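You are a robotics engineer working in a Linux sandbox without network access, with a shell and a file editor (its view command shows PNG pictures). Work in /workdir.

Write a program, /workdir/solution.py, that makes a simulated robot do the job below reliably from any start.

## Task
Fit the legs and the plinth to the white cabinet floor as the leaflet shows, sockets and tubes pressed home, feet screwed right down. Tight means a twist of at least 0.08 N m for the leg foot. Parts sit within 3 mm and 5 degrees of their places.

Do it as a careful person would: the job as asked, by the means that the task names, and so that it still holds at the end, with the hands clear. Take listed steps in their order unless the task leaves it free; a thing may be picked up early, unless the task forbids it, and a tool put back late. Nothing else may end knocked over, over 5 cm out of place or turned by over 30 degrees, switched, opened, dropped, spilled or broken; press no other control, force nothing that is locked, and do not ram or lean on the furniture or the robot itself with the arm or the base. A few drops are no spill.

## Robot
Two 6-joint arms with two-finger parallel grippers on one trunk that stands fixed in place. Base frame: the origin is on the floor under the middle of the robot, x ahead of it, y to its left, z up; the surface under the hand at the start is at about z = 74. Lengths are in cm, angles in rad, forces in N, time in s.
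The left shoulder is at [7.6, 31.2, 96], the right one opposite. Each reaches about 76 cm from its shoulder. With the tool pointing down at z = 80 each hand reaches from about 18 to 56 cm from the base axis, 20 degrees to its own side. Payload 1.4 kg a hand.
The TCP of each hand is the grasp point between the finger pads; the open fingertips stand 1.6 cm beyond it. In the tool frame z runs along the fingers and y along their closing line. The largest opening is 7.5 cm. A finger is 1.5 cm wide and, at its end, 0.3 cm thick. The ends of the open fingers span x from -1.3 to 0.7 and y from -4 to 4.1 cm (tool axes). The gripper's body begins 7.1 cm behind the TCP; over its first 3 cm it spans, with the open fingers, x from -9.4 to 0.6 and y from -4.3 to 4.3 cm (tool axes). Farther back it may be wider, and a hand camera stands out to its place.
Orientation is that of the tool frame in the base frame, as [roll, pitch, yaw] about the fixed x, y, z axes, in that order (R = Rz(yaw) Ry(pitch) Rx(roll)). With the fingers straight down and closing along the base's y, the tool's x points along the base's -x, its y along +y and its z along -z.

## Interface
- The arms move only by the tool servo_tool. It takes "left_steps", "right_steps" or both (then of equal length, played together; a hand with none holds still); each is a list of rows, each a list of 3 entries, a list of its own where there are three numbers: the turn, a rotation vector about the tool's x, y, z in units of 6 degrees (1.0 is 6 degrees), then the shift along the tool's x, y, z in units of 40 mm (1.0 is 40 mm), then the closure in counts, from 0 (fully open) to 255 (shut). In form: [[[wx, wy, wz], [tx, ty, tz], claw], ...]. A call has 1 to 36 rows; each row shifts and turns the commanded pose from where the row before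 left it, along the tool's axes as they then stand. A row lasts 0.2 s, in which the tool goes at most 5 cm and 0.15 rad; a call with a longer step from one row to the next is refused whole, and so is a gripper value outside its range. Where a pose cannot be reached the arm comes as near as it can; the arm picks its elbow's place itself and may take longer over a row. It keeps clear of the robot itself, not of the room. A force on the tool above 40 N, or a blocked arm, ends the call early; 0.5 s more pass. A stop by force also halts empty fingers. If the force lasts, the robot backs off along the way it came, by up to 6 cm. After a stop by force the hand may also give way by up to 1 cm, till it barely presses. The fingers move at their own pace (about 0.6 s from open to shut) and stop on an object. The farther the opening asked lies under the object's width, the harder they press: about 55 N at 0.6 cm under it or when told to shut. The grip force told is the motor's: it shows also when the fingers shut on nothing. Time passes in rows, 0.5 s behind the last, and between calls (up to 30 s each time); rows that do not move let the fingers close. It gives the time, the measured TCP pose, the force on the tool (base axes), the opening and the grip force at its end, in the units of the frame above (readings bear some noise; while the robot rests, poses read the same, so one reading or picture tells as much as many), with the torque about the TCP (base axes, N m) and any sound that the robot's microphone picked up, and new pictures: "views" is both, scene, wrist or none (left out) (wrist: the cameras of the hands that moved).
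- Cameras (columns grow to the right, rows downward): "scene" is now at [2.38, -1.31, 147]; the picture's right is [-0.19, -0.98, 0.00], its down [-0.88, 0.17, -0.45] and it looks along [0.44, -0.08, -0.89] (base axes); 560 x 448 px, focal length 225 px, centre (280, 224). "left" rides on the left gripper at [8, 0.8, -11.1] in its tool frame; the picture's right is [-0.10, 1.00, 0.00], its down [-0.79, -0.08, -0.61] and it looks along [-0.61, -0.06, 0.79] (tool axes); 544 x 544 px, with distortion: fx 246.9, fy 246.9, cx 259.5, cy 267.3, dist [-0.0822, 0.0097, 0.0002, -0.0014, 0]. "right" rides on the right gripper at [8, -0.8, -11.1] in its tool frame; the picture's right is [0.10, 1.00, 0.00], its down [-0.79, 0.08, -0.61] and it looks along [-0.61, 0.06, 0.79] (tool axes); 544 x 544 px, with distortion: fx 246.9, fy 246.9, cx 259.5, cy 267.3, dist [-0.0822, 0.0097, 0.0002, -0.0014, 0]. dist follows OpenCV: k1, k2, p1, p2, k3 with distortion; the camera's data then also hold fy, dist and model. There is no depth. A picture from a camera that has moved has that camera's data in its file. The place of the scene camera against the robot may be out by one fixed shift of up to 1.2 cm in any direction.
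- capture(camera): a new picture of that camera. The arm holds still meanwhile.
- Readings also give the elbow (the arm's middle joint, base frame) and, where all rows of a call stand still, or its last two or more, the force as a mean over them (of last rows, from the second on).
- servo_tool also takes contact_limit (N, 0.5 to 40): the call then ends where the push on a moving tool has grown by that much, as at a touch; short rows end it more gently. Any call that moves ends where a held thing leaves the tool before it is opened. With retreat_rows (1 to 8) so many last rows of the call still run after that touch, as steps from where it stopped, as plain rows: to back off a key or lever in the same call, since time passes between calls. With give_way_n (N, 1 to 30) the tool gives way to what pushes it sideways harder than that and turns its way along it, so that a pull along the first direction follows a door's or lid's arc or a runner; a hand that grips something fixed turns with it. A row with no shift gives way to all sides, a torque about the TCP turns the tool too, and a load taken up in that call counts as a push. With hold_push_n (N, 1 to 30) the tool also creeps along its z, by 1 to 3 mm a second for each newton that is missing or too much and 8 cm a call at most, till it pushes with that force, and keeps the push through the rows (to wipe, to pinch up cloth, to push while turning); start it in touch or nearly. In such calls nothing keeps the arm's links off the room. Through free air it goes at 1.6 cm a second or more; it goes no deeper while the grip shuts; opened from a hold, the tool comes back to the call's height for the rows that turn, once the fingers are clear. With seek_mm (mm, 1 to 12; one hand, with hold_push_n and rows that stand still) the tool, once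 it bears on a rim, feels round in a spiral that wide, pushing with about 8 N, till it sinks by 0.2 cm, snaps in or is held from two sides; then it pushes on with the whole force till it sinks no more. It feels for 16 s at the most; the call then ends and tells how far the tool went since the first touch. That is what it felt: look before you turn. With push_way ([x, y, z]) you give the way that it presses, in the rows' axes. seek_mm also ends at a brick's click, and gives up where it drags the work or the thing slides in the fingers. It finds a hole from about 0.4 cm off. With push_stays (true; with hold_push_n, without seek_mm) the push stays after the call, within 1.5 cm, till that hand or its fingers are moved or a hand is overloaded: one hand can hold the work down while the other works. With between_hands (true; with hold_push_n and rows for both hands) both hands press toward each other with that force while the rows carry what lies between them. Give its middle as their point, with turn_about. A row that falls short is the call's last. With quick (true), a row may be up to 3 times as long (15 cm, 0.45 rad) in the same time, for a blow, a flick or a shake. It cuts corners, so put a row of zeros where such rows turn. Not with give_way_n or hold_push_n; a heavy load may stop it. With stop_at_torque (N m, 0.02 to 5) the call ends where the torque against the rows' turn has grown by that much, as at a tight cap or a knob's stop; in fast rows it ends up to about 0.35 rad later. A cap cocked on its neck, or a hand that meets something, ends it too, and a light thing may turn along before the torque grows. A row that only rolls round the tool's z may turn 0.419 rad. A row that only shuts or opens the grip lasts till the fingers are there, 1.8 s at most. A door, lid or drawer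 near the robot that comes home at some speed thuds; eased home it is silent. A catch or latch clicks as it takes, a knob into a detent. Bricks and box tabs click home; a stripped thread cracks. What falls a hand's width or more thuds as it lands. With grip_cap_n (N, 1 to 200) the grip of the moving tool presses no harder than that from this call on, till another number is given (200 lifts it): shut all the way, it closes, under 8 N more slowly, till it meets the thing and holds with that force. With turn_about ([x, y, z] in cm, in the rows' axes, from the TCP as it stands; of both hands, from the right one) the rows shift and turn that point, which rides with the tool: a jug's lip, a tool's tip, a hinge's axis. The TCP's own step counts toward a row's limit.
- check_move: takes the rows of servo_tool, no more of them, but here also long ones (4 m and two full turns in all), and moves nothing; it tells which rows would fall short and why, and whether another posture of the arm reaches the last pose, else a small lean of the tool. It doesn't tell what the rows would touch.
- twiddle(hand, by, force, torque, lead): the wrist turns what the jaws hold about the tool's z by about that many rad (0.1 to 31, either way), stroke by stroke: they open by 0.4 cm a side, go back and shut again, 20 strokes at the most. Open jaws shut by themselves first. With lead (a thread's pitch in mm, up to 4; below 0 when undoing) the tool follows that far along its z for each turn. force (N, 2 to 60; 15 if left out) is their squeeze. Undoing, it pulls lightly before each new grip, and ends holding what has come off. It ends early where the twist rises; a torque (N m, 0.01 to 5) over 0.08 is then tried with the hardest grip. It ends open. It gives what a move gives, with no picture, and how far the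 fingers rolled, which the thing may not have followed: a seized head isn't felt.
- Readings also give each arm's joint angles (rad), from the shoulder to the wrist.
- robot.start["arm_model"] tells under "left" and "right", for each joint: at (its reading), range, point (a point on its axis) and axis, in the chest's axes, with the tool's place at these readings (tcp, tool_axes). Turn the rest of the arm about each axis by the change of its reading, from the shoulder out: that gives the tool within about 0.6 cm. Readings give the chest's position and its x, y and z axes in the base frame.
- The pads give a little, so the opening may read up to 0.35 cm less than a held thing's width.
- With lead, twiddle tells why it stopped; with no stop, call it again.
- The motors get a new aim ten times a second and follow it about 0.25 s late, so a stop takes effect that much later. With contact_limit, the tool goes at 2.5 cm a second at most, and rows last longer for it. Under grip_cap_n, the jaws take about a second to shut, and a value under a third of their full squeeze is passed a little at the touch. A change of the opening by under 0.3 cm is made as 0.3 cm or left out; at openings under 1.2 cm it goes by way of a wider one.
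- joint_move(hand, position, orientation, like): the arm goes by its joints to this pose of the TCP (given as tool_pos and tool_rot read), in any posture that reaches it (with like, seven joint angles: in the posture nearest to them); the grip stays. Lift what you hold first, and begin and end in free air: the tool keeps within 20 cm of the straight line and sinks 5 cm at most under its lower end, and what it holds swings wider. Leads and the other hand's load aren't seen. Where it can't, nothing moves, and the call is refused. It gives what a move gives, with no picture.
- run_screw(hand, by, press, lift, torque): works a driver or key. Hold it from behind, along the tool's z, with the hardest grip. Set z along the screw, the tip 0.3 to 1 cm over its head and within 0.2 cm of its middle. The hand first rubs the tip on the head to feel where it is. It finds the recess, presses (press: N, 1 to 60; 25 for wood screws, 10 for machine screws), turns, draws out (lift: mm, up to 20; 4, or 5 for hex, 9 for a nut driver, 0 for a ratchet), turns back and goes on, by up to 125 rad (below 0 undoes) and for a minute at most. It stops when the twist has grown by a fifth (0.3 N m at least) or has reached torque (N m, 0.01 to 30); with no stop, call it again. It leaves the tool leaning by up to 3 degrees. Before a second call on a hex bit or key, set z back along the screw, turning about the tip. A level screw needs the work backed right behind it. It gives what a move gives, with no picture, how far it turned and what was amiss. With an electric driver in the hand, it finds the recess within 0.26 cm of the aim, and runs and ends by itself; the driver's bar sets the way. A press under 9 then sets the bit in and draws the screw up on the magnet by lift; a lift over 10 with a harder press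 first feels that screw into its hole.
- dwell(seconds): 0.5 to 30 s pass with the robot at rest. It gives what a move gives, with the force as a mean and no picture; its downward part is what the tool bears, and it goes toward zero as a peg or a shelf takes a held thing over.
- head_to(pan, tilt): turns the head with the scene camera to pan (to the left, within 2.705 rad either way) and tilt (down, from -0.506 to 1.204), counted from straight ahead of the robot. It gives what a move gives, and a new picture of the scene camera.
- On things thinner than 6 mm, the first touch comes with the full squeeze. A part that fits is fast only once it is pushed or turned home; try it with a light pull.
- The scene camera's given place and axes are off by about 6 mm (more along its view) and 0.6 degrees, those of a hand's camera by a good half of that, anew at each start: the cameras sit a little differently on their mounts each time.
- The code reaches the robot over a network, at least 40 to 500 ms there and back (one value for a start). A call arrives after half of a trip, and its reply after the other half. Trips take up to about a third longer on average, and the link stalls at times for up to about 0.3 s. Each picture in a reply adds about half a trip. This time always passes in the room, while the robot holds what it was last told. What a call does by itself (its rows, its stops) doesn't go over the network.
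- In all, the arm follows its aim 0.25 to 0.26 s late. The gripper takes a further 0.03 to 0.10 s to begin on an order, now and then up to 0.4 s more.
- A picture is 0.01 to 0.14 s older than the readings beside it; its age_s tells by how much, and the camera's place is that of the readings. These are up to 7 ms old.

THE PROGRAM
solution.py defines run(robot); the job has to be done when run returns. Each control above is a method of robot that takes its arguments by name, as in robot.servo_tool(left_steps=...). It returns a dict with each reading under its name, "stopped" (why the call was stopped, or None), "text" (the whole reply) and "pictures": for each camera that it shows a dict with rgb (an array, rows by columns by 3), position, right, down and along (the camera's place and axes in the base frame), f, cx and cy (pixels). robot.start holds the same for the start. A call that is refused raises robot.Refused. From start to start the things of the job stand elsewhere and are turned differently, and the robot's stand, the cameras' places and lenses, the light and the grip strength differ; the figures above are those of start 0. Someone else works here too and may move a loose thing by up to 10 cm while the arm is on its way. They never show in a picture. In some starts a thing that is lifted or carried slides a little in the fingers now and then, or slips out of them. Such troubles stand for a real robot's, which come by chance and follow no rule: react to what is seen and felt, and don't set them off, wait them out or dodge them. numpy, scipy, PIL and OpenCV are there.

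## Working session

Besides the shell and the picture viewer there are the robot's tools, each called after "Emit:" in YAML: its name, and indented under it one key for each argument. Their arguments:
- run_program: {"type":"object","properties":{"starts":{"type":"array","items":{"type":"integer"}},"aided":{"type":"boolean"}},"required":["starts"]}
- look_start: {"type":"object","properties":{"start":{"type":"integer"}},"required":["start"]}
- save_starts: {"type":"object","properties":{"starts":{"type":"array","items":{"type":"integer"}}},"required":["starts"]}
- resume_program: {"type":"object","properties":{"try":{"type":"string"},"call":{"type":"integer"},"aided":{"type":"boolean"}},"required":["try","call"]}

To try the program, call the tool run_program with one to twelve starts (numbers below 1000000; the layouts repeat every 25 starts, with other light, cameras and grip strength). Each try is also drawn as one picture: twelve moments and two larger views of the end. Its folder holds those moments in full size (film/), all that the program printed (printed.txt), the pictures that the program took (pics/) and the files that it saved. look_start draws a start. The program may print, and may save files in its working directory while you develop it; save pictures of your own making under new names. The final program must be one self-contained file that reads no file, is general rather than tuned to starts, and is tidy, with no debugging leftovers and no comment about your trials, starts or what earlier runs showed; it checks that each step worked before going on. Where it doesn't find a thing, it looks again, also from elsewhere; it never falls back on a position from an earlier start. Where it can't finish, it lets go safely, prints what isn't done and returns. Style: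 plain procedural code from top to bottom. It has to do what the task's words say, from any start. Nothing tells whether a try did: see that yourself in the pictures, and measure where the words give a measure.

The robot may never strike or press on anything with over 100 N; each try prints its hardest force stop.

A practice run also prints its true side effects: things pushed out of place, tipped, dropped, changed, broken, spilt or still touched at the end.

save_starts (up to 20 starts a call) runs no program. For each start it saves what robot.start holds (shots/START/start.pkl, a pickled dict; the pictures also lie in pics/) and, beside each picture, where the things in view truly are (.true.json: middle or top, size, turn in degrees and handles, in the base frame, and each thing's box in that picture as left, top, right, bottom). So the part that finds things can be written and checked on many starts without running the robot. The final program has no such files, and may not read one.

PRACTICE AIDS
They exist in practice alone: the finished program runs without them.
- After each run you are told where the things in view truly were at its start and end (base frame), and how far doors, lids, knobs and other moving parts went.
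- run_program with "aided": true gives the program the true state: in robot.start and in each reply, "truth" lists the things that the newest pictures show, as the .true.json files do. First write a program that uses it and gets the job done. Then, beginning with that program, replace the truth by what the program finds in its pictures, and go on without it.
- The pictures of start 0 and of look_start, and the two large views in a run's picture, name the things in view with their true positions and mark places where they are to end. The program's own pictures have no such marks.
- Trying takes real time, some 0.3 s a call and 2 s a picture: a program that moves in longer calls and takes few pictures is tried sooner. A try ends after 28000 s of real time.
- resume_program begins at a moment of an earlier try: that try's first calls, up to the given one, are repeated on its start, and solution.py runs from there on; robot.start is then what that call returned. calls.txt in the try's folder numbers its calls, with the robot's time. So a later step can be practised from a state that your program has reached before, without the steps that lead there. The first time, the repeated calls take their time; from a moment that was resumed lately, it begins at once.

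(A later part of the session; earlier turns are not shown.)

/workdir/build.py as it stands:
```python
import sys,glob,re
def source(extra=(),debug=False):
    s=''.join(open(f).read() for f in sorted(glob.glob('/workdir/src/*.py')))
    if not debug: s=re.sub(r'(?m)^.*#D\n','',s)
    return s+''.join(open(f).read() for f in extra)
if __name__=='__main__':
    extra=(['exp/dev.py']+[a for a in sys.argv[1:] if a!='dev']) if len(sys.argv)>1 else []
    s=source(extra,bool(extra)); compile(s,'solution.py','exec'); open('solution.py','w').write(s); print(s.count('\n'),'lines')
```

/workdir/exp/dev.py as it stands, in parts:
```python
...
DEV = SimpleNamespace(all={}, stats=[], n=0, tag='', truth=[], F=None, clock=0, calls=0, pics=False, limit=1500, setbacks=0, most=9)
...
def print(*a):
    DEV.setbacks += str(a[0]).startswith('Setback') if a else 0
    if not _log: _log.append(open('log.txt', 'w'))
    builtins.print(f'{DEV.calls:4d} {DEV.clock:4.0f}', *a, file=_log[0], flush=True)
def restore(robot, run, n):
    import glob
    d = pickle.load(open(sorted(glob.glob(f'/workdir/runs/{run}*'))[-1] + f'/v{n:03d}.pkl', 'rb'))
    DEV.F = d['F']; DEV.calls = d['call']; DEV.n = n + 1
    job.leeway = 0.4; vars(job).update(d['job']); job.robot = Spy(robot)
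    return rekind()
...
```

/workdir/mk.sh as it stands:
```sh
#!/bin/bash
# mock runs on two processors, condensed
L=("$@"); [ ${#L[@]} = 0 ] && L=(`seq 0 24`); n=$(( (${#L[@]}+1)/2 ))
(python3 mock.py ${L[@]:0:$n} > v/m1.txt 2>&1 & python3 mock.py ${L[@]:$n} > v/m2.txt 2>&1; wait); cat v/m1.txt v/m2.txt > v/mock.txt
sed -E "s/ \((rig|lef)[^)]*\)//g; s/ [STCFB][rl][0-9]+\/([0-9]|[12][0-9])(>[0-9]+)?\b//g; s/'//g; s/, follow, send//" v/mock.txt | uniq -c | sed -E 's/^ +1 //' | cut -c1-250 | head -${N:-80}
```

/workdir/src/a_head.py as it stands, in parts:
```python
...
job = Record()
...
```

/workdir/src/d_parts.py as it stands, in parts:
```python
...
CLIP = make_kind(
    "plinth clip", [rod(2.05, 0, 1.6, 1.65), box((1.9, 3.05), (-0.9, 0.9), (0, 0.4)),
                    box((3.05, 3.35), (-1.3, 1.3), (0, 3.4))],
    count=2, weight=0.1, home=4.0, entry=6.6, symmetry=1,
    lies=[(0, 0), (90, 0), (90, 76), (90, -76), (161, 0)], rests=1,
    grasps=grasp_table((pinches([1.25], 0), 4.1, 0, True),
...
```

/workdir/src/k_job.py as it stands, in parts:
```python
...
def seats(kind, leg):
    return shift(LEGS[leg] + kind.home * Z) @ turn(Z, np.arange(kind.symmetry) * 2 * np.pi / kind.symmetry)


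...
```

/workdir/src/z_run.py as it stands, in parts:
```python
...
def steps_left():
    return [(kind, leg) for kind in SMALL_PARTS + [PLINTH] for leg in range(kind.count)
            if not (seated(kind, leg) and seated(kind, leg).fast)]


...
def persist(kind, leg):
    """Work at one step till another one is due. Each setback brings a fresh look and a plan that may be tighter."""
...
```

```bash
cd /workdir && sed -n 176,232p runs/042_start271/log.txt | cut -c1-170
```

```text
 473 1092     land [0. 0.] [ 0.4 -0. ] [-0.6 -0.9 -14.1 | -0.2 0.5 -0.0]  
 474 1094     10N [0.3 -1.5 1.5 | -0.5 0.2 -0.1]  12.8 3.1
 475 1095     16N [-0.1 -3.1 1.5 | -0.4 -0.1 -0.0]  16.2 3.1
 476 1096     20N [0.3 -3.5 0.5 | -0.3 -0.1 0.0] snap 20.3 3.1
 479 1101   SET leg tube 3 fast True v77 0.79 [0.2 0.1 -0.5 | 0.5 -0.2 0.0] <0.0 0.0 -0.0 y-149 t0/0>
 479 1101 take plinth clip [  6. -29.   2.] right slant 5 moves 1 cost 8
 483 1116   close v78 0.58 cover 0.87 cal 0 0.80 1 [0.2 -0.2 -0.0 | 0.0 0.0 0.8] <0.3 -0.1 -0.0 y-106 t0/0>
 486 1122   shut 3.98 [-0.5 0.2 0.9 | -0.2 0.0 0.3]
 489 1129   in hand v79 cal 0 0.86 2 0.66 0.69 0.68 ('[0.6 0.1 0.1 | 0.8 -0.5 0.3]', '<-0.0 -0.7 0.4 y-90 t1/1>')
 489 1129   hover slant 5 v79 q [ 0.13  0.79 -0.49  1.18 -0.    0.11]
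 492 1135     land [0. 0.] [0.7 0.1] [0.8 0.7 -0.0 | -0.0 -0.1 -0.1]  
 496 1141     land [-0.2  0. ] [-3.   0.2] [-2.9 1.0 0.5 | 0.2 -0.7 -0.0]  
 500 1148     land [-0.2  0. ] [ 2.1 -0.1] [2.4 0.6 -0.4 | 0.1 -0.3 -0.1]  
 504 1154     land [-0.2  0. ] [-1.9 -1.5] [-1.4 -1.7 -0.1 | 0.2 -0.2 0.0]  
 506 1157   in hand v80 cal 0 0.86 1 0.66 0.70 0.69 ('[0.8 0.1 -0.4 | 0.3 -0.6 0.7]', '<0.5 -0.3 -0.4 y-90 t0/0>')
 510 1166     land [0. 0.] [-0.5 -0.6] [-0.1 -0.0 -0.3 | 0.1 0.0 -0.1]  
 514 1172     land [ 0.5 -0.5] [-0.3 -0.4] [-0.0 0.0 -0.4 | 0.1 -0.3 0.1]  
 519 1181     land [ 0.5 -0.7] [ 2.2 -0.9] [2.8 -1.1 -0.9 | -0.0 -0.2 -0.1]  
 523 1187     land [ 0.5 -0.7] [-1.  -1.5] [-1.1 -1.2 -0.2 | 0.0 -0.5 -0.1]  
 525 1190   in hand v81 cal 0 0.86 3 0.67 0.70 0.70 ('[0.9 0.0 -0.4 | 0.3 -0.6 0.6]', '<0.3 -0.5 0.5 y-91 t1/1>')
 528 1196     land [ 0.5 -0.7] [-0.7  0.5] [-0.5 0.1 -0.6 | 0.0 -0.6 -0.2]  
 532 1202     land [ 0.8 -0.7] [ 3.2 -0.3] [3.7 -0.7 -0.5 | -0.0 -0.5 -0.1]  
 536 1209     land [ 0.8 -0.7] [ 3.9 -0.6] [4.4 -0.5 -0.8 | 0.2 -0.4 0.0]  
 540 1215     land [ 0.8 -0.7] [ 1.1 -1.2] [2.1 -0.9 -0.5 | 0.1 -0.2 -0.2]  
 542 1218   in hand v82 cal 0 0.84 1 0.68 0.71 0.70 ('[0.8 0.0 -0.3 | 0.0 -0.7 0.6]', '<0.6 -0.6 -0.0 y-91 t0/1>')
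 545 1224     land [ 0.5 -0.7] [-2.5 -1.7] [-2.2 -1.5 -0.3 | -0.1 -0.3 -0.1]  
 549 1230     land [ 0.5 -0.7] [-0.5 -0.8] [-0.3 -0.8 -0.5 | -0.1 -0.1 -0.2]  
 553 1237     land [ 0.8 -0.5] [ 1.  -0.2] [0.8 -0.5 -0.3 | 0.0 0.1 -0.0]  
 557 1243     land [-0.2  1.2] [0.7 2.8] [0.9 2.5 -0.7 | -0.1 -0.1 0.2]  
 559 1246   in hand v83 cal 0 0.84 1 0.67 0.70 0.69 ('[0.9 0.1 -0.3 | 0.5 -0.8 0.6]', '<0.8 -0.3 0.1 y-91 t0/1>')
 562 1252     land [-0.2  1.2] [-0.  1.] [0.3 0.8 -0.6 | -0.0 -0.1 -0.1]  
 567 1260     land [-1.  1.] [-2.6  0.7] [-2.6 -0.1 -0.4 | 0.2 -0.4 -0.2]  
 571 1267     land [-1.  1.] [-1.6  1.1] [-1.1 0.7 -0.7 | 0.2 -0.0 -0.1]  
 575 1273     land [ 0.5 -1.5] [-1. -1.] [-0.9 -2.2 -0.5 | 0.3 -0.3 -0.2]  
 577 1276   in hand v84 cal 0 0.85 1 0.66 0.70 0.71 ('[0.8 0.1 -0.1 | 0.6 -0.9 0.5]', '<0.1 -0.2 0.4 y-91 t1/1>')
 580 1282     land [ 0.5 -1.2] [ 1.6 -1.5] [2.1 -2.0 0.3 | 0.2 -0.5 0.0]  
 584 1288     land [ 0.5 -1.2] [ 1.1 -1.8] [1.7 -2.9 -0.3 | 0.2 0.0 -0.0]  
 588 1295     land [ 0.5 -1.2] [ 1.2 -1.6] [1.2 -2.3 -0.3 | 0.1 0.0 -0.2]  
 592 1301     land [ 0.5 -1.2] [-0.7 -1.2] [-0.4 -1.9 -0.1 | 0.2 -0.2 -0.2]  
 594 1304   in hand v85 cal 0 0.85 1 0.62 0.65 0.67 ('[0.8 0.0 -0.3 | 0.4 -0.9 0.6]', '<0.9 -0.8 -0.2 y-91 t1/1>')
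 594 1304 Setback with plinth clip 1: the plinth clip does not go onto its seat
 597 1312   in hand v86 cal 0 0.82 7 0.68 0.70 0.70 ('[-0.2 0.0 -0.1 | 0.6 0.2 -0.6]', '<0.1 -0.8 0.4 y29 t0/0>')
 604 1330   SET plinth clip 0 fast False v87 0.30 [0.1 0.0 30.3 | -0.3 -0.7 2.4] <76.5 -102.0 22.0 y30 t0/0>
 604 1330 take plinth clip [-2.  0.  4.] right slant 30 moves 1 cost 10
 606 1335   close v88 0.58 cover -0.05 cal 0 0.81 2 [-2.5 -3.8 0.0 | 0.0 0.0 -0.1] <0.5 -0.8 0.0 y30 t0/0>
 609 1342   shut 3.99 [-1.6 -0.8 -0.4 | 0.0 0.2 -0.5]
 612 1351   in hand v89 cal 0 0.88 7 0.58 0.62 0.63 ('[0.6 -0.3 -0.5 | 0.4 0.7 1.3]', '<-0.5 0.3 0.1 y-91 t0/1>')
 612 1351   hover slant 30 v89 q [ 0.21  0.44  0.12  0.59 -0.35  0.65]
 615 1357     land [0. 0.] [ 0.  -0.4] [-0.6 -1.3 -13.1 | 0.0 0.1 -0.2]  
 617 1361     7N [-0.1 1.3 0.9 | 0.0 -0.1 0.2]  5.0 3.99
 620 1366   SET plinth clip 0 fast True v90 0.82 [-0.3 0.0 -0.9 | 0.3 0.1 -2.1] <1.5 0.0 -0.0 y-92 t0/0>
 620 1366 take plinth clip [ -4. -51.   2.] right slant 10 moves 1 cost 10
 622 1375   close v91 0.73 cover 0.83 cal 0 0.00 0 [2.7 3.1 -0.0 | 0.0 0.0 2.1] <2.5 0.1 -0.0 y-18 t0/0>
 624 1380     short [-0.2 1.8 2.7 | 0.3 0.1 0.0]
 625 1381     short [-1.8 4.0 -4.1 | 0.9 0.5 0.3]
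 627 1383   shut 3.98 [-0.3 1.4 -4.3 | 0.2 0.2 0.3]
 631 1398   in hand v92 cal 0 0.88 2 0.73 0.72 0.75 ('[-1.1 0.5 0.3 | -0.1 0.8 -2.8]', '<0.7 -0.4 -0.1 y-93 t0/1>')
```

```bash
cd /workdir && cat > exp/e24.py <<'E'
import traceback
def run(robot):
    restore(robot, '042_start257', 150)
    t = job.things[-1]; t.seat = 0; t.fast = True; t.pose = seats(CLIP, 0)[0]
    try:
        DEV.most = 6; DEV.limit = 900
        for k, l in steps_left()[:1]: print(persist(k, l))
    except Exception:
        print(traceback.format_exc()[-900:])
E
python3 build.py exp/e24.py; sed -n 676,682p runs/042_start257/calls.txt | cut -c1-150
```

```text
2749 lines
676 1771.0 s servo_tool
677 1772.2 s servo_tool
678 1774.0 s servo_tool
679 1776.9 s servo_tool
680 1780.6 s servo_tool
681 1782.0 s servo_tool
682 1785.6 s servo_tool
```

Emit:
resume_program:
  try: "042_start257"
  call: 679
  aided: true

```text
start 257: the program ran to its end; ended at 1930 s after 65 calls; force stops 0; side effects: none; picture: runs/043_start257/film.png
truly, at the start (base frame, cm): plinth clip middle [55.3, -69.0, 75.7], turned 0.0 degrees; plinth clip middle [74.2, -49.5, 75.7], turned -155.0 degrees; plinth board middle [54.0, -55.6, 78.9], turned -180.0 degrees; leg socket middle [38.0, 13.6, 75.6], turned 56.0 degrees; leg tube middle [74.5, 10.4, 75.6], turned -141.0 degrees; leg foot middle [61.0, -42.5, 75.7], turned 86.0 degrees; leg socket middle [45.7, 30.8, 75.6], turned -40.0 degrees; leg tube middle [63.6, 10.8, 75.6], turned 154.0 degrees; leg foot middle [38.3, -33.3, 75.7], turned -8.0 degrees; leg socket middle [48.1, 9.1, 75.6], turned -107.0 degrees; leg tube middle [80.6, 20.4, 75.6], turned 112.0 degrees; leg foot middle [36.5, -17.1, 75.7], turned -10.0 degrees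; leg socket middle [47.2, 20.3, 75.6], turned -93.0 degrees; leg tube middle [56.5, 29.7, 75.6], turned 178.0 degrees; leg foot middle [36.1, -47.5, 75.7], turned -141.0 degrees
truly, at the end (base frame, cm): plinth clip middle [60.4, -24.5, 79.7], turned -91.0 degrees; plinth clip middle [60.4, -3.4, 79.7], turned -89.0 degrees; plinth board middle [54.0, -55.6, 78.9], turned -180.0 degrees; leg socket middle [59.7, -24.5, 76.4], turned 0.0 degrees; leg tube middle [46.0, -24.5, 80.5], turned 70.0 degrees; leg socket middle [46.0, -3.5, 76.5], turned 180.0 degrees; leg tube middle [59.7, -24.5, 80.4], turned 142.0 degrees; leg foot middle [38.3, -33.3, 75.7], turned -8.0 degrees; leg socket middle [59.7, -3.5, 76.5], turned -90.0 degrees; leg tube middle [46.0, -3.4, 80.4], turned 126.0 degrees; leg foot middle [36.5, -17.1, 75.7], turned -10.0 degrees; leg socket middle [46.0, -24.5, 76.5], turned 180.0 degrees; leg tube middle [59.7, -3.5, 80.4], turned 126.0 degrees; leg foot middle [36.1, -47.5, 75.7], turned -141.0 degrees; cabinet floor middle [54.5, -14.0, 74.9], turned -90.0 degrees; leaflet middle [84.0, -22.8, 87.3], turned -85.0 degrees
```

```bash
cd /workdir && tail -22 runs/043_start257/log.txt | cut -c1-170; cp -r src src_bak15; python3 build.py; grep -c "#D\|DEV" solution.py; python3 -m pyflakes solution.py 2>/dev/null | head; ./mk.sh 3 12 2>&1 | tail -5; python3 build.py
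```

```text
 684 1800     landed [0.4 0.0 -0.8 | 0.1 -0.2 0.1] [-0.26  1.47 -1.02  0.28 -0.27  1.02]
 685 1801     pinched 0.0
 688 1808     dragged <-7.5 0.3 -0.0 y-146 t0/0>
 698 1835 SURVEY v156 [0, 0, 1, 4, 1] mouth [] [('blo', -8.0, -28.0), ('lea', 21.0, -10.0), ('rac', -0.0, -41.0)] [-21.44 -64.51]
 698 1835 take plinth clip [ 15. -34.   2.] right slant 50 moves 2 cost 26
 700 1842   close v157 0.64 cover 0.13 cal 0 0.00 0 [1.8 0.7 -0.1 | 0.0 0.0 0.9] <1.9 0.7 -0.1 y-146 t0/0>
 704 1851   shut 3.89 [-0.6 1.1 0.8 | 0.2 0.1 0.2]
 707 1860   in hand v158 cal 0 0.76 8 0.72 0.36 0.72 ('[0.3 -0.0 0.2 | 0.2 0.2 -1.8]', '<0.8 -0.2 -0.1 y-91 t0/0>')
 711 1869 take plinth clip [-8.  0.  4.] right slant 40 moves 1 cost 12
 713 1872   close v159 0.52 cover 0.92 cal 0 0.78 4 [0.7 -0.2 -0.0 | 0.0 0.0 2.3] <0.7 0.0 -0.0 y-89 t0/0>
 716 1879   shut 4.0 [1.7 0.2 1.1 | 0.1 -0.1 0.1]
 719 1886   in hand v160 cal 0 0.84 1 0.72 0.74 0.73 ('[1.1 0.1 -0.1 | -0.4 0.7 -1.5]', '<1.5 -0.7 -0.4 y-91 t0/1>')
 719 1886   hover slant 40 v160 q [ 0.44  0.93 -0.59  0.57  0.06 -0.09]
 722 1892     land [0. 0.] [-0.7 -0.7] [1.5 1.4 0.6 | 0.4 -0.5 0.0]  
 726 1898     land [0. 0.] [ 0.3 -0.3] [2.0 0.1 0.6 | -0.0 -0.3 -0.0]  
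 730 1905     land [0. 0.] [1.2 1.2] [2.7 2.0 0.3 | 0.1 -0.5 -0.0]  
 734 1912     land [0. 0.] [0.7 0.1] [1.4 0.3 0.1 | 0.1 -0.2 0.2]  
 736 1914   in hand v161 cal 0 0.83 8 0.70 0.27 0.66 ('[1.2 0.3 0.0 | -0.2 1.0 -1.6]', '<0.8 -0.4 -0.3 y-90 t1/0>')
 739 1920     land [0. 0.] [ 0.2 -0.9] [-0.1 -0.4 -6.2 | -0.0 0.2 0.0]  
 741 1924     7N [2.3 0.5 2.4 | 0.1 -0.1 0.0]  6.3 4.0
 744 1930   SET plinth clip 1 fast True v162 0.79 [0.6 0.0 -0.4 | -0.6 0.4 3.4] <-0.5 -1.0 -0.0 y-89 t0/0>
 744 1930 True
2575 lines
0
3 [ 44.5 -14. ]  19s/1274
12 [ 39.5 -19. ] [4, 4, 2, 3] 
     10    Setback with leg foot 4: there is no leg foot that can be taken 
   Not done: leg foot 4, plinth board 1 18s/1040
2575 lines
```

Emit:
run_program:
  starts: [110,111,112,113,114,115,116,117,118,119]

```text
start 110: the program ran to its end; ended at 1684 s after 601 calls; force stops 0; side effects: none; picture: runs/044_start110/film.png
truly, at the start (base frame, cm): plinth clip middle [44.0, -47.9, 75.7], turned -18.0 degrees; plinth clip middle [47.7, -33.3, 75.7], turned -8.0 degrees; plinth board middle [39.0, -40.6, 78.9], turned -180.0 degrees; leg socket middle [31.0, 22.8, 75.6], turned -96.0 degrees; leg tube middle [54.5, 25.9, 75.6], turned -113.0 degrees; leg foot middle [28.1, -49.6, 75.7], turned -59.0 degrees; leg socket middle [31.8, 37.1, 75.6], turned -142.0 degrees; leg tube middle [47.8, 24.5, 78.2], turned -80.0 degrees; leg foot middle [62.9, -16.0, 75.7], turned 160.0 degrees; leg socket middle [39.7, 23.7, 75.6], turned -67.0 degrees; leg tube middle [63.2, 41.0, 75.6], turned 159.0 degrees; leg foot middle [50.6, -24.9, 75.7], turned 115.0 degrees; leg socket middle [48.0, 37.4, 75.6], turned 138.0 degrees; leg tube middle [54.2, 51.8, 75.6], turned -155.0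 degrees; leg foot middle [21.4, -10.7, 75.7], turned -75.0 degrees; cabinet floor middle [39.5, 1.0, 74.9], turned -90.0 degrees
truly, at the end (base frame, cm): plinth clip middle [45.3, 11.5, 79.7], turned -90.0 degrees; plinth clip middle [45.4, -9.6, 79.7], turned -90.0 degrees; plinth board middle [48.5, 1.0, 80.7], turned -90.0 degrees; leg socket middle [44.7, 11.5, 76.5], turned -90.0 degrees; leg tube middle [44.7, 11.5, 80.4], turned -125.0 degrees; leg foot middle [44.6, 11.5, 84.2], turned -14.0 degrees; leg socket middle [30.9, -9.5, 76.5], turned 180.0 degrees; leg tube middle [44.6, -9.5, 80.4], turned -121.0 degrees; leg foot middle [30.9, -9.5, 84.2], turned 168.0 degrees; leg socket middle [31.0, 11.5, 76.5], turned -90.0 degrees; leg tube middle [30.9, 11.5, 80.4], turned -30.0 degrees; leg foot middle [44.6, -9.6, 84.2], turned -158.0 degrees; leg socket middle [44.6, -9.5, 76.5], turned 0.0 degrees; leg tube middle [30.9, -9.5, 80.4], turned -60.0 degrees; leg foot middle [30.9, 11.5, 84.2], turned -64.0 degrees; white swatch middle [27.0, -91.0, 74.9], turned -86.0 degrees
All parts are fitted.

start 111: the program ran to its end; ended at 2177 s after 781 calls; force stops 0; side effects: none; picture: runs/044_start111/film.png
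truly, at the start (base frame, cm): plinth clip middle [56.5, -36.4, 75.7], turned 70.0 degrees; plinth clip middle [32.0, -29.4, 75.7], turned 28.0 degrees; plinth board middle [49.0, -45.6, 78.9], turned -180.0 degrees; leg socket middle [39.9, 25.9, 75.6], turned -52.0 degrees; leg tube middle [77.6, 21.1, 75.6], turned -9.0 degrees; leg foot middle [45.4, -28.6, 76.5], turned -90.0 degrees; leg socket middle [43.3, 42.8, 75.6], turned -140.0 degrees; leg tube middle [62.9, 21.1, 75.6], turned 125.0 degrees; leg foot middle [32.0, -38.2, 75.7], turned 61.0 degrees; leg socket middle [44.9, 16.4, 75.6], turned 16.0 degrees; leg tube middle [63.1, 31.3, 75.6], turned 113.0 degrees; leg foot middle [29.3, -12.4, 75.7], turned 157.0 degrees; leg socket middle [52.8, 35.4, 75.6], turned 112.0 degrees; leg tube middle [67.0, 42.3, 75.6], turned 148.0 degrees; leg foot middle [32.0, -21.6, 75.7], turned -76.0 degrees; cabinet floor middle [49.5, -4.0, 74.9], turned -90.0 degrees
truly, at the end (base frame, cm): plinth clip middle [55.4, 6.5, 79.7], turned -90.0 degrees; plinth clip middle [55.4, -14.5, 79.7], turned -90.0 degrees; plinth board middle [58.6, -4.0, 80.7], turned -90.0 degrees; leg socket middle [41.0, 6.5, 76.5], turned -90.0 degrees; leg tube middle [54.7, 6.5, 80.4], turned 90.0 degrees; leg foot middle [41.0, 6.4, 84.2], turned 165.0 degrees; leg socket middle [54.7, 6.5, 76.5], turned 0.0 degrees; leg tube middle [54.7, -14.5, 80.4], turned -73.0 degrees; leg foot middle [41.0, -14.6, 84.2], turned -46.0 degrees; leg socket middle [54.7, -14.5, 76.4], turned 0.0 degrees; leg tube middle [41.0, -14.6, 80.4], turned 47.0 degrees; leg foot middle [54.7, -14.5, 84.1], turned 160.0 degrees; leg socket middle [41.0, -14.5, 76.5], turned 0.0 degrees; leg tube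 middle [41.0, 6.5, 80.4], turned -75.0 degrees; leg foot middle [54.7, 6.5, 84.2], turned -53.0 degrees
Setback with leg tube 1: the leg tube has not gone home
Setback with leg tube 4: the leg tube has not gone home
Setback with plinth board 1: the plinth does not hang in its place
All parts are fitted.

start 112: the program ran to its end; ended at 1784 s after 587 calls; force stops 0; side effects: none; picture: runs/044_start112/film.png
truly, at the start (base frame, cm): plinth clip middle [24.0, -69.2, 75.7], turned -102.0 degrees; plinth clip middle [53.8, -50.0, 75.7], turned -2.0 degrees; plinth board middle [39.0, -60.6, 78.9], turned -180.0 degrees; leg socket middle [23.7, 10.1, 75.6], turned 55.0 degrees; leg tube middle [49.9, 6.0, 75.6], turned -160.0 degrees; leg foot middle [45.1, -39.1, 75.7], turned 79.0 degrees; leg socket middle [27.2, 27.0, 75.6], turned -30.0 degrees; leg tube middle [51.0, 14.0, 75.6], turned 13.0 degrees; leg socket middle [37.7, 4.6, 75.6], turned -177.0 degrees; leg tube middle [60.4, 22.8, 75.6], turned -167.0 degrees; leg foot middle [32.9, -38.5, 75.7], turned -140.0 degrees; leg socket middle [43.8, 24.1, 75.6], turned 106.0 degrees; leg tube middle [46.0, 32.4, 75.6], turned 24.0 degrees; leg foot middle [22.4, -24.5, 75.7], turned 86.0 degrees; cabinet floor middle [39.5, -19.0, 74.9], turned -90.0 degrees
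truly, at the end (base frame, cm): plinth clip middle [45.2, -29.5, 79.7], turned -90.0 degrees; plinth clip middle [45.3, -8.5, 79.7], turned -90.0 degrees; plinth board middle [48.4, -19.1, 80.7], turned -90.0 degrees; leg socket middle [44.7, -8.5, 76.5], turned 0.0 degrees; leg tube middle [30.9, -29.5, 80.4], turned -109.0 degrees; leg foot middle [44.6, -29.5, 84.1], turned 150.0 degrees; leg socket middle [30.9, -29.5, 76.5], turned 180.0 degrees; leg tube middle [44.6, -29.5, 80.4], turned -103.0 degrees; leg foot middle [30.9, -29.6, 84.2], turned 122.0 degrees; leg socket middle [44.6, -29.5, 76.4], turned 0.0 degrees; leg tube middle [31.0, -8.5, 80.4], turned 55.0 degrees; leg foot middle [31.0, -8.5, 84.2], turned -103.0 degrees; leg socket middle [31.0, -8.5, 76.5], turned 90.0 degrees; leg tube middle [44.7, -8.5, 80.4], turned 76.0 degrees; leg foot middle [44.7, -8.5, 84.2], turned -128.0 degrees
All parts are fitted.

start 113: the program ran to its end; ended at 2044 s after 681 calls; force stops 0; side effects: none; picture: runs/044_start113/film.png
truly, at the start (base frame, cm): plinth clip middle [48.2, -39.0, 75.7], turned 35.0 degrees; plinth clip middle [55.7, -47.3, 75.7], turned -112.0 degrees; plinth board middle [39.0, -55.6, 78.9], turned -180.0 degrees; leg socket middle [23.8, 8.8, 75.6], turned -20.0 degrees; leg tube middle [48.2, 9.6, 75.6], turned 174.0 degrees; leg foot middle [21.7, -28.6, 75.7], turned 171.0 degrees; leg socket middle [29.7, 33.1, 75.6], turned -32.0 degrees; leg tube middle [49.9, 14.9, 78.2], turned -95.0 degrees; leg foot middle [41.3, -46.2, 75.7], turned 19.0 degrees; leg socket middle [37.4, 11.4, 75.6], turned -160.0 degrees; leg tube middle [44.9, 21.5, 75.6], turned 18.0 degrees; leg foot middle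 [21.3, -35.4, 75.7], turned -160.0 degrees; leg socket middle [28.8, 20.9, 75.6], turned 151.0 degrees; leg tube middle [52.6, 34.3, 75.6], turned 60.0 degrees; leg foot middle [25.3, -62.3, 75.7], turned 9.0 degrees; cabinet floor middle [39.5, -14.0, 74.9], turned -90.0 degrees
truly, at the end (base frame, cm): plinth clip middle [45.4, -3.6, 79.7], turned -90.0 degrees; plinth clip middle [45.4, -24.6, 79.7], turned -90.0 degrees; plinth board middle [48.6, -14.0, 80.7], turned -90.0 degrees; leg socket middle [31.0, -3.6, 76.5], turned -90.0 degrees; leg tube middle [31.0, -3.6, 80.4], turned -114.0 degrees; leg foot middle [31.0, -24.6, 84.2], turned 123.0 degrees; leg socket middle [44.7, -3.6, 76.4], turned -90.0 degrees; leg tube middle [44.7, -24.6, 80.4], turned -87.0 degrees; leg foot middle [44.7, -3.6, 84.1], turned 15.0 degrees; leg socket middle [44.7, -24.6, 76.5], turned 180.0 degrees; leg tube middle [44.7, -3.6, 80.4], turned -149.0 degrees; leg foot middle [31.0, -3.6, 84.2], turned 60.0 degrees; leg socket middle [31.0, -24.6, 76.5], turned 0.0 degrees; leg tube middle [31.0, -24.6, 80.4], turned 90.0 degrees; leg foot middle [44.7, -24.6, 84.2], turned 9.0 degrees
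Setback with leg socket 4: the leg socket has not gone home
Setback with leg foot 3: the leg foot does not get tight
All parts are fitted.

start 114: the program ran to its end; ended at 2030 s after 694 calls; force stops 0; side effects: none; picture: runs/044_start114/film.png
truly, at the start (base frame, cm): plinth clip middle [67.8, -16.4, 75.7], turned -8.0 degrees; plinth clip middle [55.4, -46.7, 75.7], turned 28.0 degrees; plinth board middle [49.0, -55.6, 78.9], turned -180.0 degrees; leg socket middle [33.3, 10.6, 75.6], turned 25.0 degrees; leg tube middle [53.0, 8.0, 75.6], turned -180.0 degrees; leg foot middle [63.3, -36.7, 75.7], turned 1.0 degrees; leg socket middle [39.7, 24.7, 75.6], turned 112.0 degrees; leg tube middle [57.6, 16.3, 78.2], turned -94.0 degrees; leg foot middle [52.6, -66.0, 75.7], turned -92.0 degrees; leg socket middle [42.7, 6.5, 75.6], turned -170.0 degrees; leg tube middle [64.6, 10.6, 75.6], turned -174.0 degrees; leg foot middle [31.4, -24.6, 75.7], turned 48.0 degrees; leg socket middle [51.8, 24.6, 75.6], turned 33.0 degrees; leg tube middle [64.0, 22.1, 75.6], turned -71.0 degrees; leg foot middle [66.5, -46.8, 75.7], turned -14.0 degrees; cabinet floor middle [49.5, -14.0, 74.9], turned -90.0 degrees
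truly, at the end (base frame, cm): plinth clip middle [55.3, -24.5, 79.7], turned -90.0 degrees; plinth clip middle [55.4, -3.5, 79.7], turned -90.0 degrees; plinth board middle [58.5, -14.0, 80.7], turned -90.0 degrees; leg socket middle [54.6, -24.5, 76.4], turned 0.0 degrees; leg tube middle [40.9, -24.5, 80.4], turned -96.0 degrees; leg foot middle [54.6, -3.5, 84.2], turned 4.0 degrees; leg socket middle [40.9, -24.5, 76.5], turned 90.0 degrees; leg tube middle [54.6, -24.5, 80.4], turned -86.0 degrees; leg foot middle [40.9, -24.5, 84.2], turned -48.0 degrees; leg socket middle [54.7, -3.5, 76.5], turned 180.0 degrees; leg tube middle [41.0, -3.5, 80.4], turned -170.0 degrees; leg foot middle [54.6, -24.5, 84.1], turned 162.0 degrees; leg socket middle [41.0, -3.5, 76.5], turned 0.0 degrees; leg tube middle [54.7, -3.5, 80.4], turned 135.0 degrees; leg foot middle [41.0, -3.5, 84.2], turned -2.0 degrees
Setback with leg tube 2: the leg tube has not gone home
Setback with leg foot 3: the leg foot is not where it was
All parts are fitted.

start 115: the program ran to its end; ended at 1821 s after 650 calls; force stops 0; side effects: none; picture: runs/044_start115/film.png
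truly, at the start (base frame, cm): plinth clip middle [61.6, 1.6, 75.7], turned 169.0 degrees; plinth clip middle [54.1, -38.3, 75.7], turned 153.0 degrees; plinth board middle [44.0, -45.6, 78.9], turned -180.0 degrees; leg socket middle [33.6, 17.4, 75.6], turned -51.0 degrees; leg tube middle [50.8, 17.0, 75.6], turned 100.0 degrees; leg foot middle [48.9, -25.4, 75.7], turned 21.0 degrees; leg socket middle [35.5, 41.5, 75.6], turned 98.0 degrees; leg tube middle [63.3, 19.8, 78.2], turned -84.0 degrees; leg foot middle [60.0, -25.8, 75.7], turned -126.0 degrees; leg socket middle [42.3, 21.4, 75.6], turned -89.0 degrees; leg tube middle [63.0, 33.9, 75.6], turned -153.0 degrees; leg foot middle [27.1, -29.5, 75.7], turned -67.0 degrees; leg socket middle [37.8, 29.7, 75.6], turned -5.0 degrees; leg tube middle [51.8, 29.0, 75.6], turned 158.0 degrees; leg foot middle [46.1, -39.0, 75.7], turned -79.0 degrees; cabinet floor middle [44.5, -4.0, 74.9], turned -90.0 degrees
truly, at the end (base frame, cm): plinth clip middle [50.3, 6.5, 79.7], turned -90.0 degrees; plinth clip middle [50.3, -14.5, 79.7], turned -90.0 degrees; plinth board middle [53.5, -4.0, 80.7], turned -90.0 degrees; leg socket middle [49.6, -14.5, 76.4], turned -90.0 degrees; leg tube middle [49.7, 6.5, 80.4], turned -146.0 degrees; leg foot middle [49.6, -14.5, 84.1], turned -117.0 degrees; leg socket middle [35.9, -14.5, 76.5], turned 0.0 degrees; leg tube middle [49.6, -14.5, 80.4], turned -140.0 degrees; leg foot middle [49.7, 6.5, 84.2], turned -84.0 degrees; leg socket middle [36.0, 6.5, 76.5], turned -90.0 degrees; leg tube middle [35.9, 6.5, 80.4], turned -57.0 degrees; leg foot middle [35.9, 6.5, 84.2], turned 145.0 degrees; leg socket middle [49.7, 6.5, 76.5], turned 180.0 degrees; leg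 tube middle [35.9, -14.5, 80.4], turned -87.0 degrees; leg foot middle [35.9, -14.5, 84.2], turned -76.0 degrees
Setback with leg foot 4: something is in the way of the fingers
Setback with leg foot 4: something is in the way of the fingers
All parts are fitted.

start 116: the program ran to its end; ended at 2361 s after 869 calls; force stops 0; side effects: none; picture: runs/044_start116/film.png
truly, at the start (base frame, cm): plinth clip middle [57.7, -36.9, 75.7], turned 148.0 degrees; plinth clip middle [77.2, -39.4, 75.7], turned -82.0 degrees; plinth board middle [54.0, -55.6, 78.9], turned -180.0 degrees; leg socket middle [42.4, 10.3, 75.6], turned 149.0 degrees; leg tube middle [69.7, 7.6, 75.6], turned -18.0 degrees; leg foot middle [50.4, -38.6, 76.5], turned -90.0 degrees; leg socket middle [40.5, 22.5, 75.6], turned -159.0 degrees; leg tube middle [72.3, 21.2, 75.6], turned 78.0 degrees; leg foot middle [36.0, -12.4, 75.7], turned -106.0 degrees; leg socket middle [57.6, 6.9, 75.6], turned -120.0 degrees; leg tube middle [54.7, 19.5, 75.6], turned -167.0 degrees; leg foot middle [36.5, -35.5, 75.7], turned -171.0 degrees; leg socket middle [49.4, 27.5, 75.6], turned 176.0 degrees; leg tube middle [55.8, 32.4, 75.6], turned 113.0 degrees; leg foot middle [56.0, -48.1, 75.7], turned 108.0 degrees
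truly, at the end (base frame, cm): plinth clip middle [60.3, -24.5, 79.7], turned -90.0 degrees; plinth clip middle [60.3, -3.5, 79.7], turned -90.0 degrees; plinth board middle [63.4, -14.0, 80.7], turned -90.0 degrees; leg socket middle [59.6, -24.4, 76.5], turned 90.0 degrees; leg tube middle [45.9, -24.4, 80.4], turned -94.0 degrees; leg foot middle [45.9, -3.4, 84.1], turned -75.0 degrees; leg socket middle [45.9, -24.4, 76.5], turned 180.0 degrees; leg tube middle [45.9, -3.4, 80.4], turned -105.0 degrees; leg foot middle [59.6, -3.4, 84.2], turned -80.0 degrees; leg socket middle [45.9, -3.4, 76.4], turned 180.0 degrees; leg tube middle [59.6, -3.4, 80.4], turned 143.0 degrees; leg foot middle [45.9, -24.4, 84.2], turned 91.0 degrees; leg socket middle [59.6, -3.4, 76.5], turned 90.0 degrees; leg tube middle [59.6, -24.4, 80.4], turned 129.0 degrees; leg foot middle [59.6, -24.4, 84.2], turned 112.0 degrees
All parts are fitted.

start 117: the program ran to its end; ended at 2037 s after 703 calls; force stops 0; side effects: none; picture: runs/044_start117/film.png
truly, at the start (base frame, cm): plinth clip middle [57.5, -40.6, 75.7], turned 138.0 degrees; plinth clip middle [69.1, -44.3, 75.7], turned -8.0 degrees; plinth board middle [49.0, -55.6, 78.9], turned -180.0 degrees; leg socket middle [39.3, 12.8, 75.6], turned -26.0 degrees; leg tube middle [59.8, 8.3, 75.6], turned 160.0 degrees; leg foot middle [31.6, -23.8, 75.7], turned 142.0 degrees; leg socket middle [34.4, 23.8, 75.6], turned 131.0 degrees; leg tube middle [68.7, 13.4, 78.2], turned -77.0 degrees; leg foot middle [51.5, -40.3, 75.7], turned 139.0 degrees; leg socket middle [48.7, 7.9, 75.6], turned -59.0 degrees; leg tube middle [65.9, 27.2, 75.6], turned 76.0 degrees; leg foot middle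 [39.8, -66.2, 75.7], turned -2.0 degrees; leg socket middle [56.5, 29.2, 75.6], turned -108.0 degrees; leg tube middle [43.0, 42.0, 75.6], turned -6.0 degrees; leg foot middle [31.3, -36.7, 75.7], turned -21.0 degrees; cabinet floor middle [49.5, -14.0, 74.9], turned -90.0 degrees
truly, at the end (base frame, cm): plinth clip middle [55.4, -24.5, 79.7], turned -90.0 degrees; plinth clip middle [55.3, -3.5, 79.8], turned -90.0 degrees; plinth board middle [58.6, -13.9, 80.7], turned -90.0 degrees; leg socket middle [54.7, -24.5, 76.4], turned -90.0 degrees; leg tube middle [41.0, -3.5, 80.4], turned 172.0 degrees; leg foot middle [41.0, -24.5, 84.1], turned 155.0 degrees; leg socket middle [41.0, -24.5, 76.4], turned 90.0 degrees; leg tube middle [54.7, -24.5, 80.4], turned 4.0 degrees; leg foot middle [41.0, -3.5, 84.2], turned 136.0 degrees; leg socket middle [54.6, -3.5, 76.5], turned -90.0 degrees; leg tube middle [54.6, -3.5, 80.4], turned 165.0 degrees; leg foot middle [54.5, -3.5, 84.2], turned 13.0 degrees; leg socket middle [41.0, -3.5, 76.5], turned 0.0 degrees; leg tube middle [41.0, -24.5, 80.4], turned 113.0 degrees; leg foot middle [54.7, -24.5, 84.1], turned 95.0 degrees
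All parts are fitted.

start 118: the program ran to its end; ended at 2005 s after 772 calls; force stops 0; side effects: none; picture: runs/044_start118/film.png
truly, at the start (base frame, cm): plinth clip middle [31.6, -7.7, 75.7], turned 80.0 degrees; plinth clip middle [70.2, -33.7, 75.7], turned -145.0 degrees; plinth board middle [49.0, -40.6, 78.9], turned -180.0 degrees; leg socket middle [37.6, 25.8, 75.6], turned 21.0 degrees; leg tube middle [55.5, 21.4, 75.6], turned 115.0 degrees; leg foot middle [58.3, -23.3, 75.7], turned -155.0 degrees; leg socket middle [36.9, 38.8, 75.6], turned 39.0 degrees; leg tube middle [61.9, 29.1, 75.6], turned -173.0 degrees; leg foot middle [70.8, -22.2, 75.7], turned 10.0 degrees; leg socket middle [46.9, 28.0, 75.6], turned -93.0 degrees; leg tube middle [50.5, 43.6, 75.6], turned 163.0 degrees; leg foot middle [31.2, -15.4, 75.7], turned -20.0 degrees; leg socket middle [48.2, 36.1, 75.6], turned -90.0 degrees; leg tube middle [65.2, 50.9, 75.6], turned 55.0 degrees; leg foot middle [31.3, -34.3, 75.7], turned -84.0 degrees; cabinet floor middle [49.5, 1.0, 74.9], turned -90.0 degrees
truly, at the end (base frame, cm): plinth clip middle [55.4, -9.5, 79.7], turned -90.0 degrees; plinth clip middle [55.4, 11.5, 79.7], turned -90.0 degrees; plinth board middle [58.6, 1.1, 80.7], turned -90.0 degrees; leg socket middle [41.0, 11.5, 76.5], turned 0.0 degrees; leg tube middle [41.0, -9.5, 80.4], turned -82.0 degrees; leg foot middle [54.7, -9.5, 84.1], turned -121.0 degrees; leg socket middle [41.0, -9.5, 76.5], turned -90.0 degrees; leg tube middle [41.0, 11.5, 80.4], turned -171.0 degrees; leg foot middle [41.0, 11.5, 84.2], turned 12.0 degrees; leg socket middle [54.7, -9.5, 76.4], turned 180.0 degrees; leg tube middle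 [54.7, -9.5, 80.4], turned 148.0 degrees; leg foot middle [54.7, 11.5, 84.2], turned -16.0 degrees; leg socket middle [54.7, 11.5, 76.5], turned -90.0 degrees; leg tube middle [54.7, 11.5, 80.4], turned 91.0 degrees; leg foot middle [41.0, -9.5, 84.2], turned -80.0 degrees; white swatch middle [37.0, -91.0, 74.9], turned -86.0 degrees
Setback with leg socket 4: the leg socket is not where it was
All parts are fitted.

start 119: the program ran to its end; ended at 2182 s after 823 calls; force stops 0; side effects: none; picture: runs/044_start119/film.png
truly, at the start (base frame, cm): plinth clip middle [65.6, -37.7, 75.7], turned 1.0 degrees; plinth clip middle [79.5, -37.9, 75.7], turned 46.0 degrees; plinth board middle [54.0, -55.6, 78.9], turned -180.0 degrees; leg socket middle [40.3, 10.9, 75.6], turned -122.0 degrees; leg tube middle [69.9, 6.6, 75.6], turned 141.0 degrees; leg foot middle [51.3, -32.8, 75.7], turned -2.0 degrees; leg socket middle [42.3, 30.2, 75.6], turned -156.0 degrees; leg tube middle [62.0, 16.6, 78.2], turned -90.0 degrees; leg foot middle [34.0, -12.1, 75.7], turned -115.0 degrees; leg socket middle [53.5, 9.1, 75.6], turned 66.0 degrees; leg tube middle [61.1, 28.9, 75.6], turned -79.0 degrees; leg foot middle [34.3, -32.6, 75.7], turned 134.0 degrees; leg socket middle [53.4, 21.4, 75.6], turned 69.0 degrees; leg tube middle [80.5, 28.1, 75.6], turned 48.0 degrees; leg foot middle [35.2, -44.8, 75.7], turned 90.0 degrees
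truly, at the end (base frame, cm): plinth clip middle [60.4, -24.4, 79.7], turned -90.0 degrees; plinth clip middle [60.4, -3.4, 79.7], turned -90.0 degrees; plinth board middle [63.5, -14.1, 80.7], turned -90.0 degrees; leg socket middle [59.7, -24.5, 76.4], turned 180.0 degrees; leg tube middle [46.0, -24.5, 80.4], turned -97.0 degrees; leg foot middle [46.0, -3.4, 84.2], turned -15.0 degrees; leg socket middle [59.7, -3.5, 76.5], turned 90.0 degrees; leg tube middle [59.7, -24.5, 80.4], turned -97.0 degrees; leg foot middle [46.0, -24.5, 84.1], turned -37.0 degrees; leg socket middle [46.0, -24.5, 76.4], turned 0.0 degrees; leg tube middle [59.7, -3.5, 80.4], turned 164.0 degrees; leg foot middle [59.7, -24.5, 84.1], turned 126.0 degrees; leg socket middle [46.0, -3.5, 76.5], turned 0.0 degrees; leg tube middle [46.0, -3.5, 80.4], turned -84.0 degrees; leg foot middle [59.7, -3.5, 84.2], turned 133.0 degrees
All parts are fitted.
```

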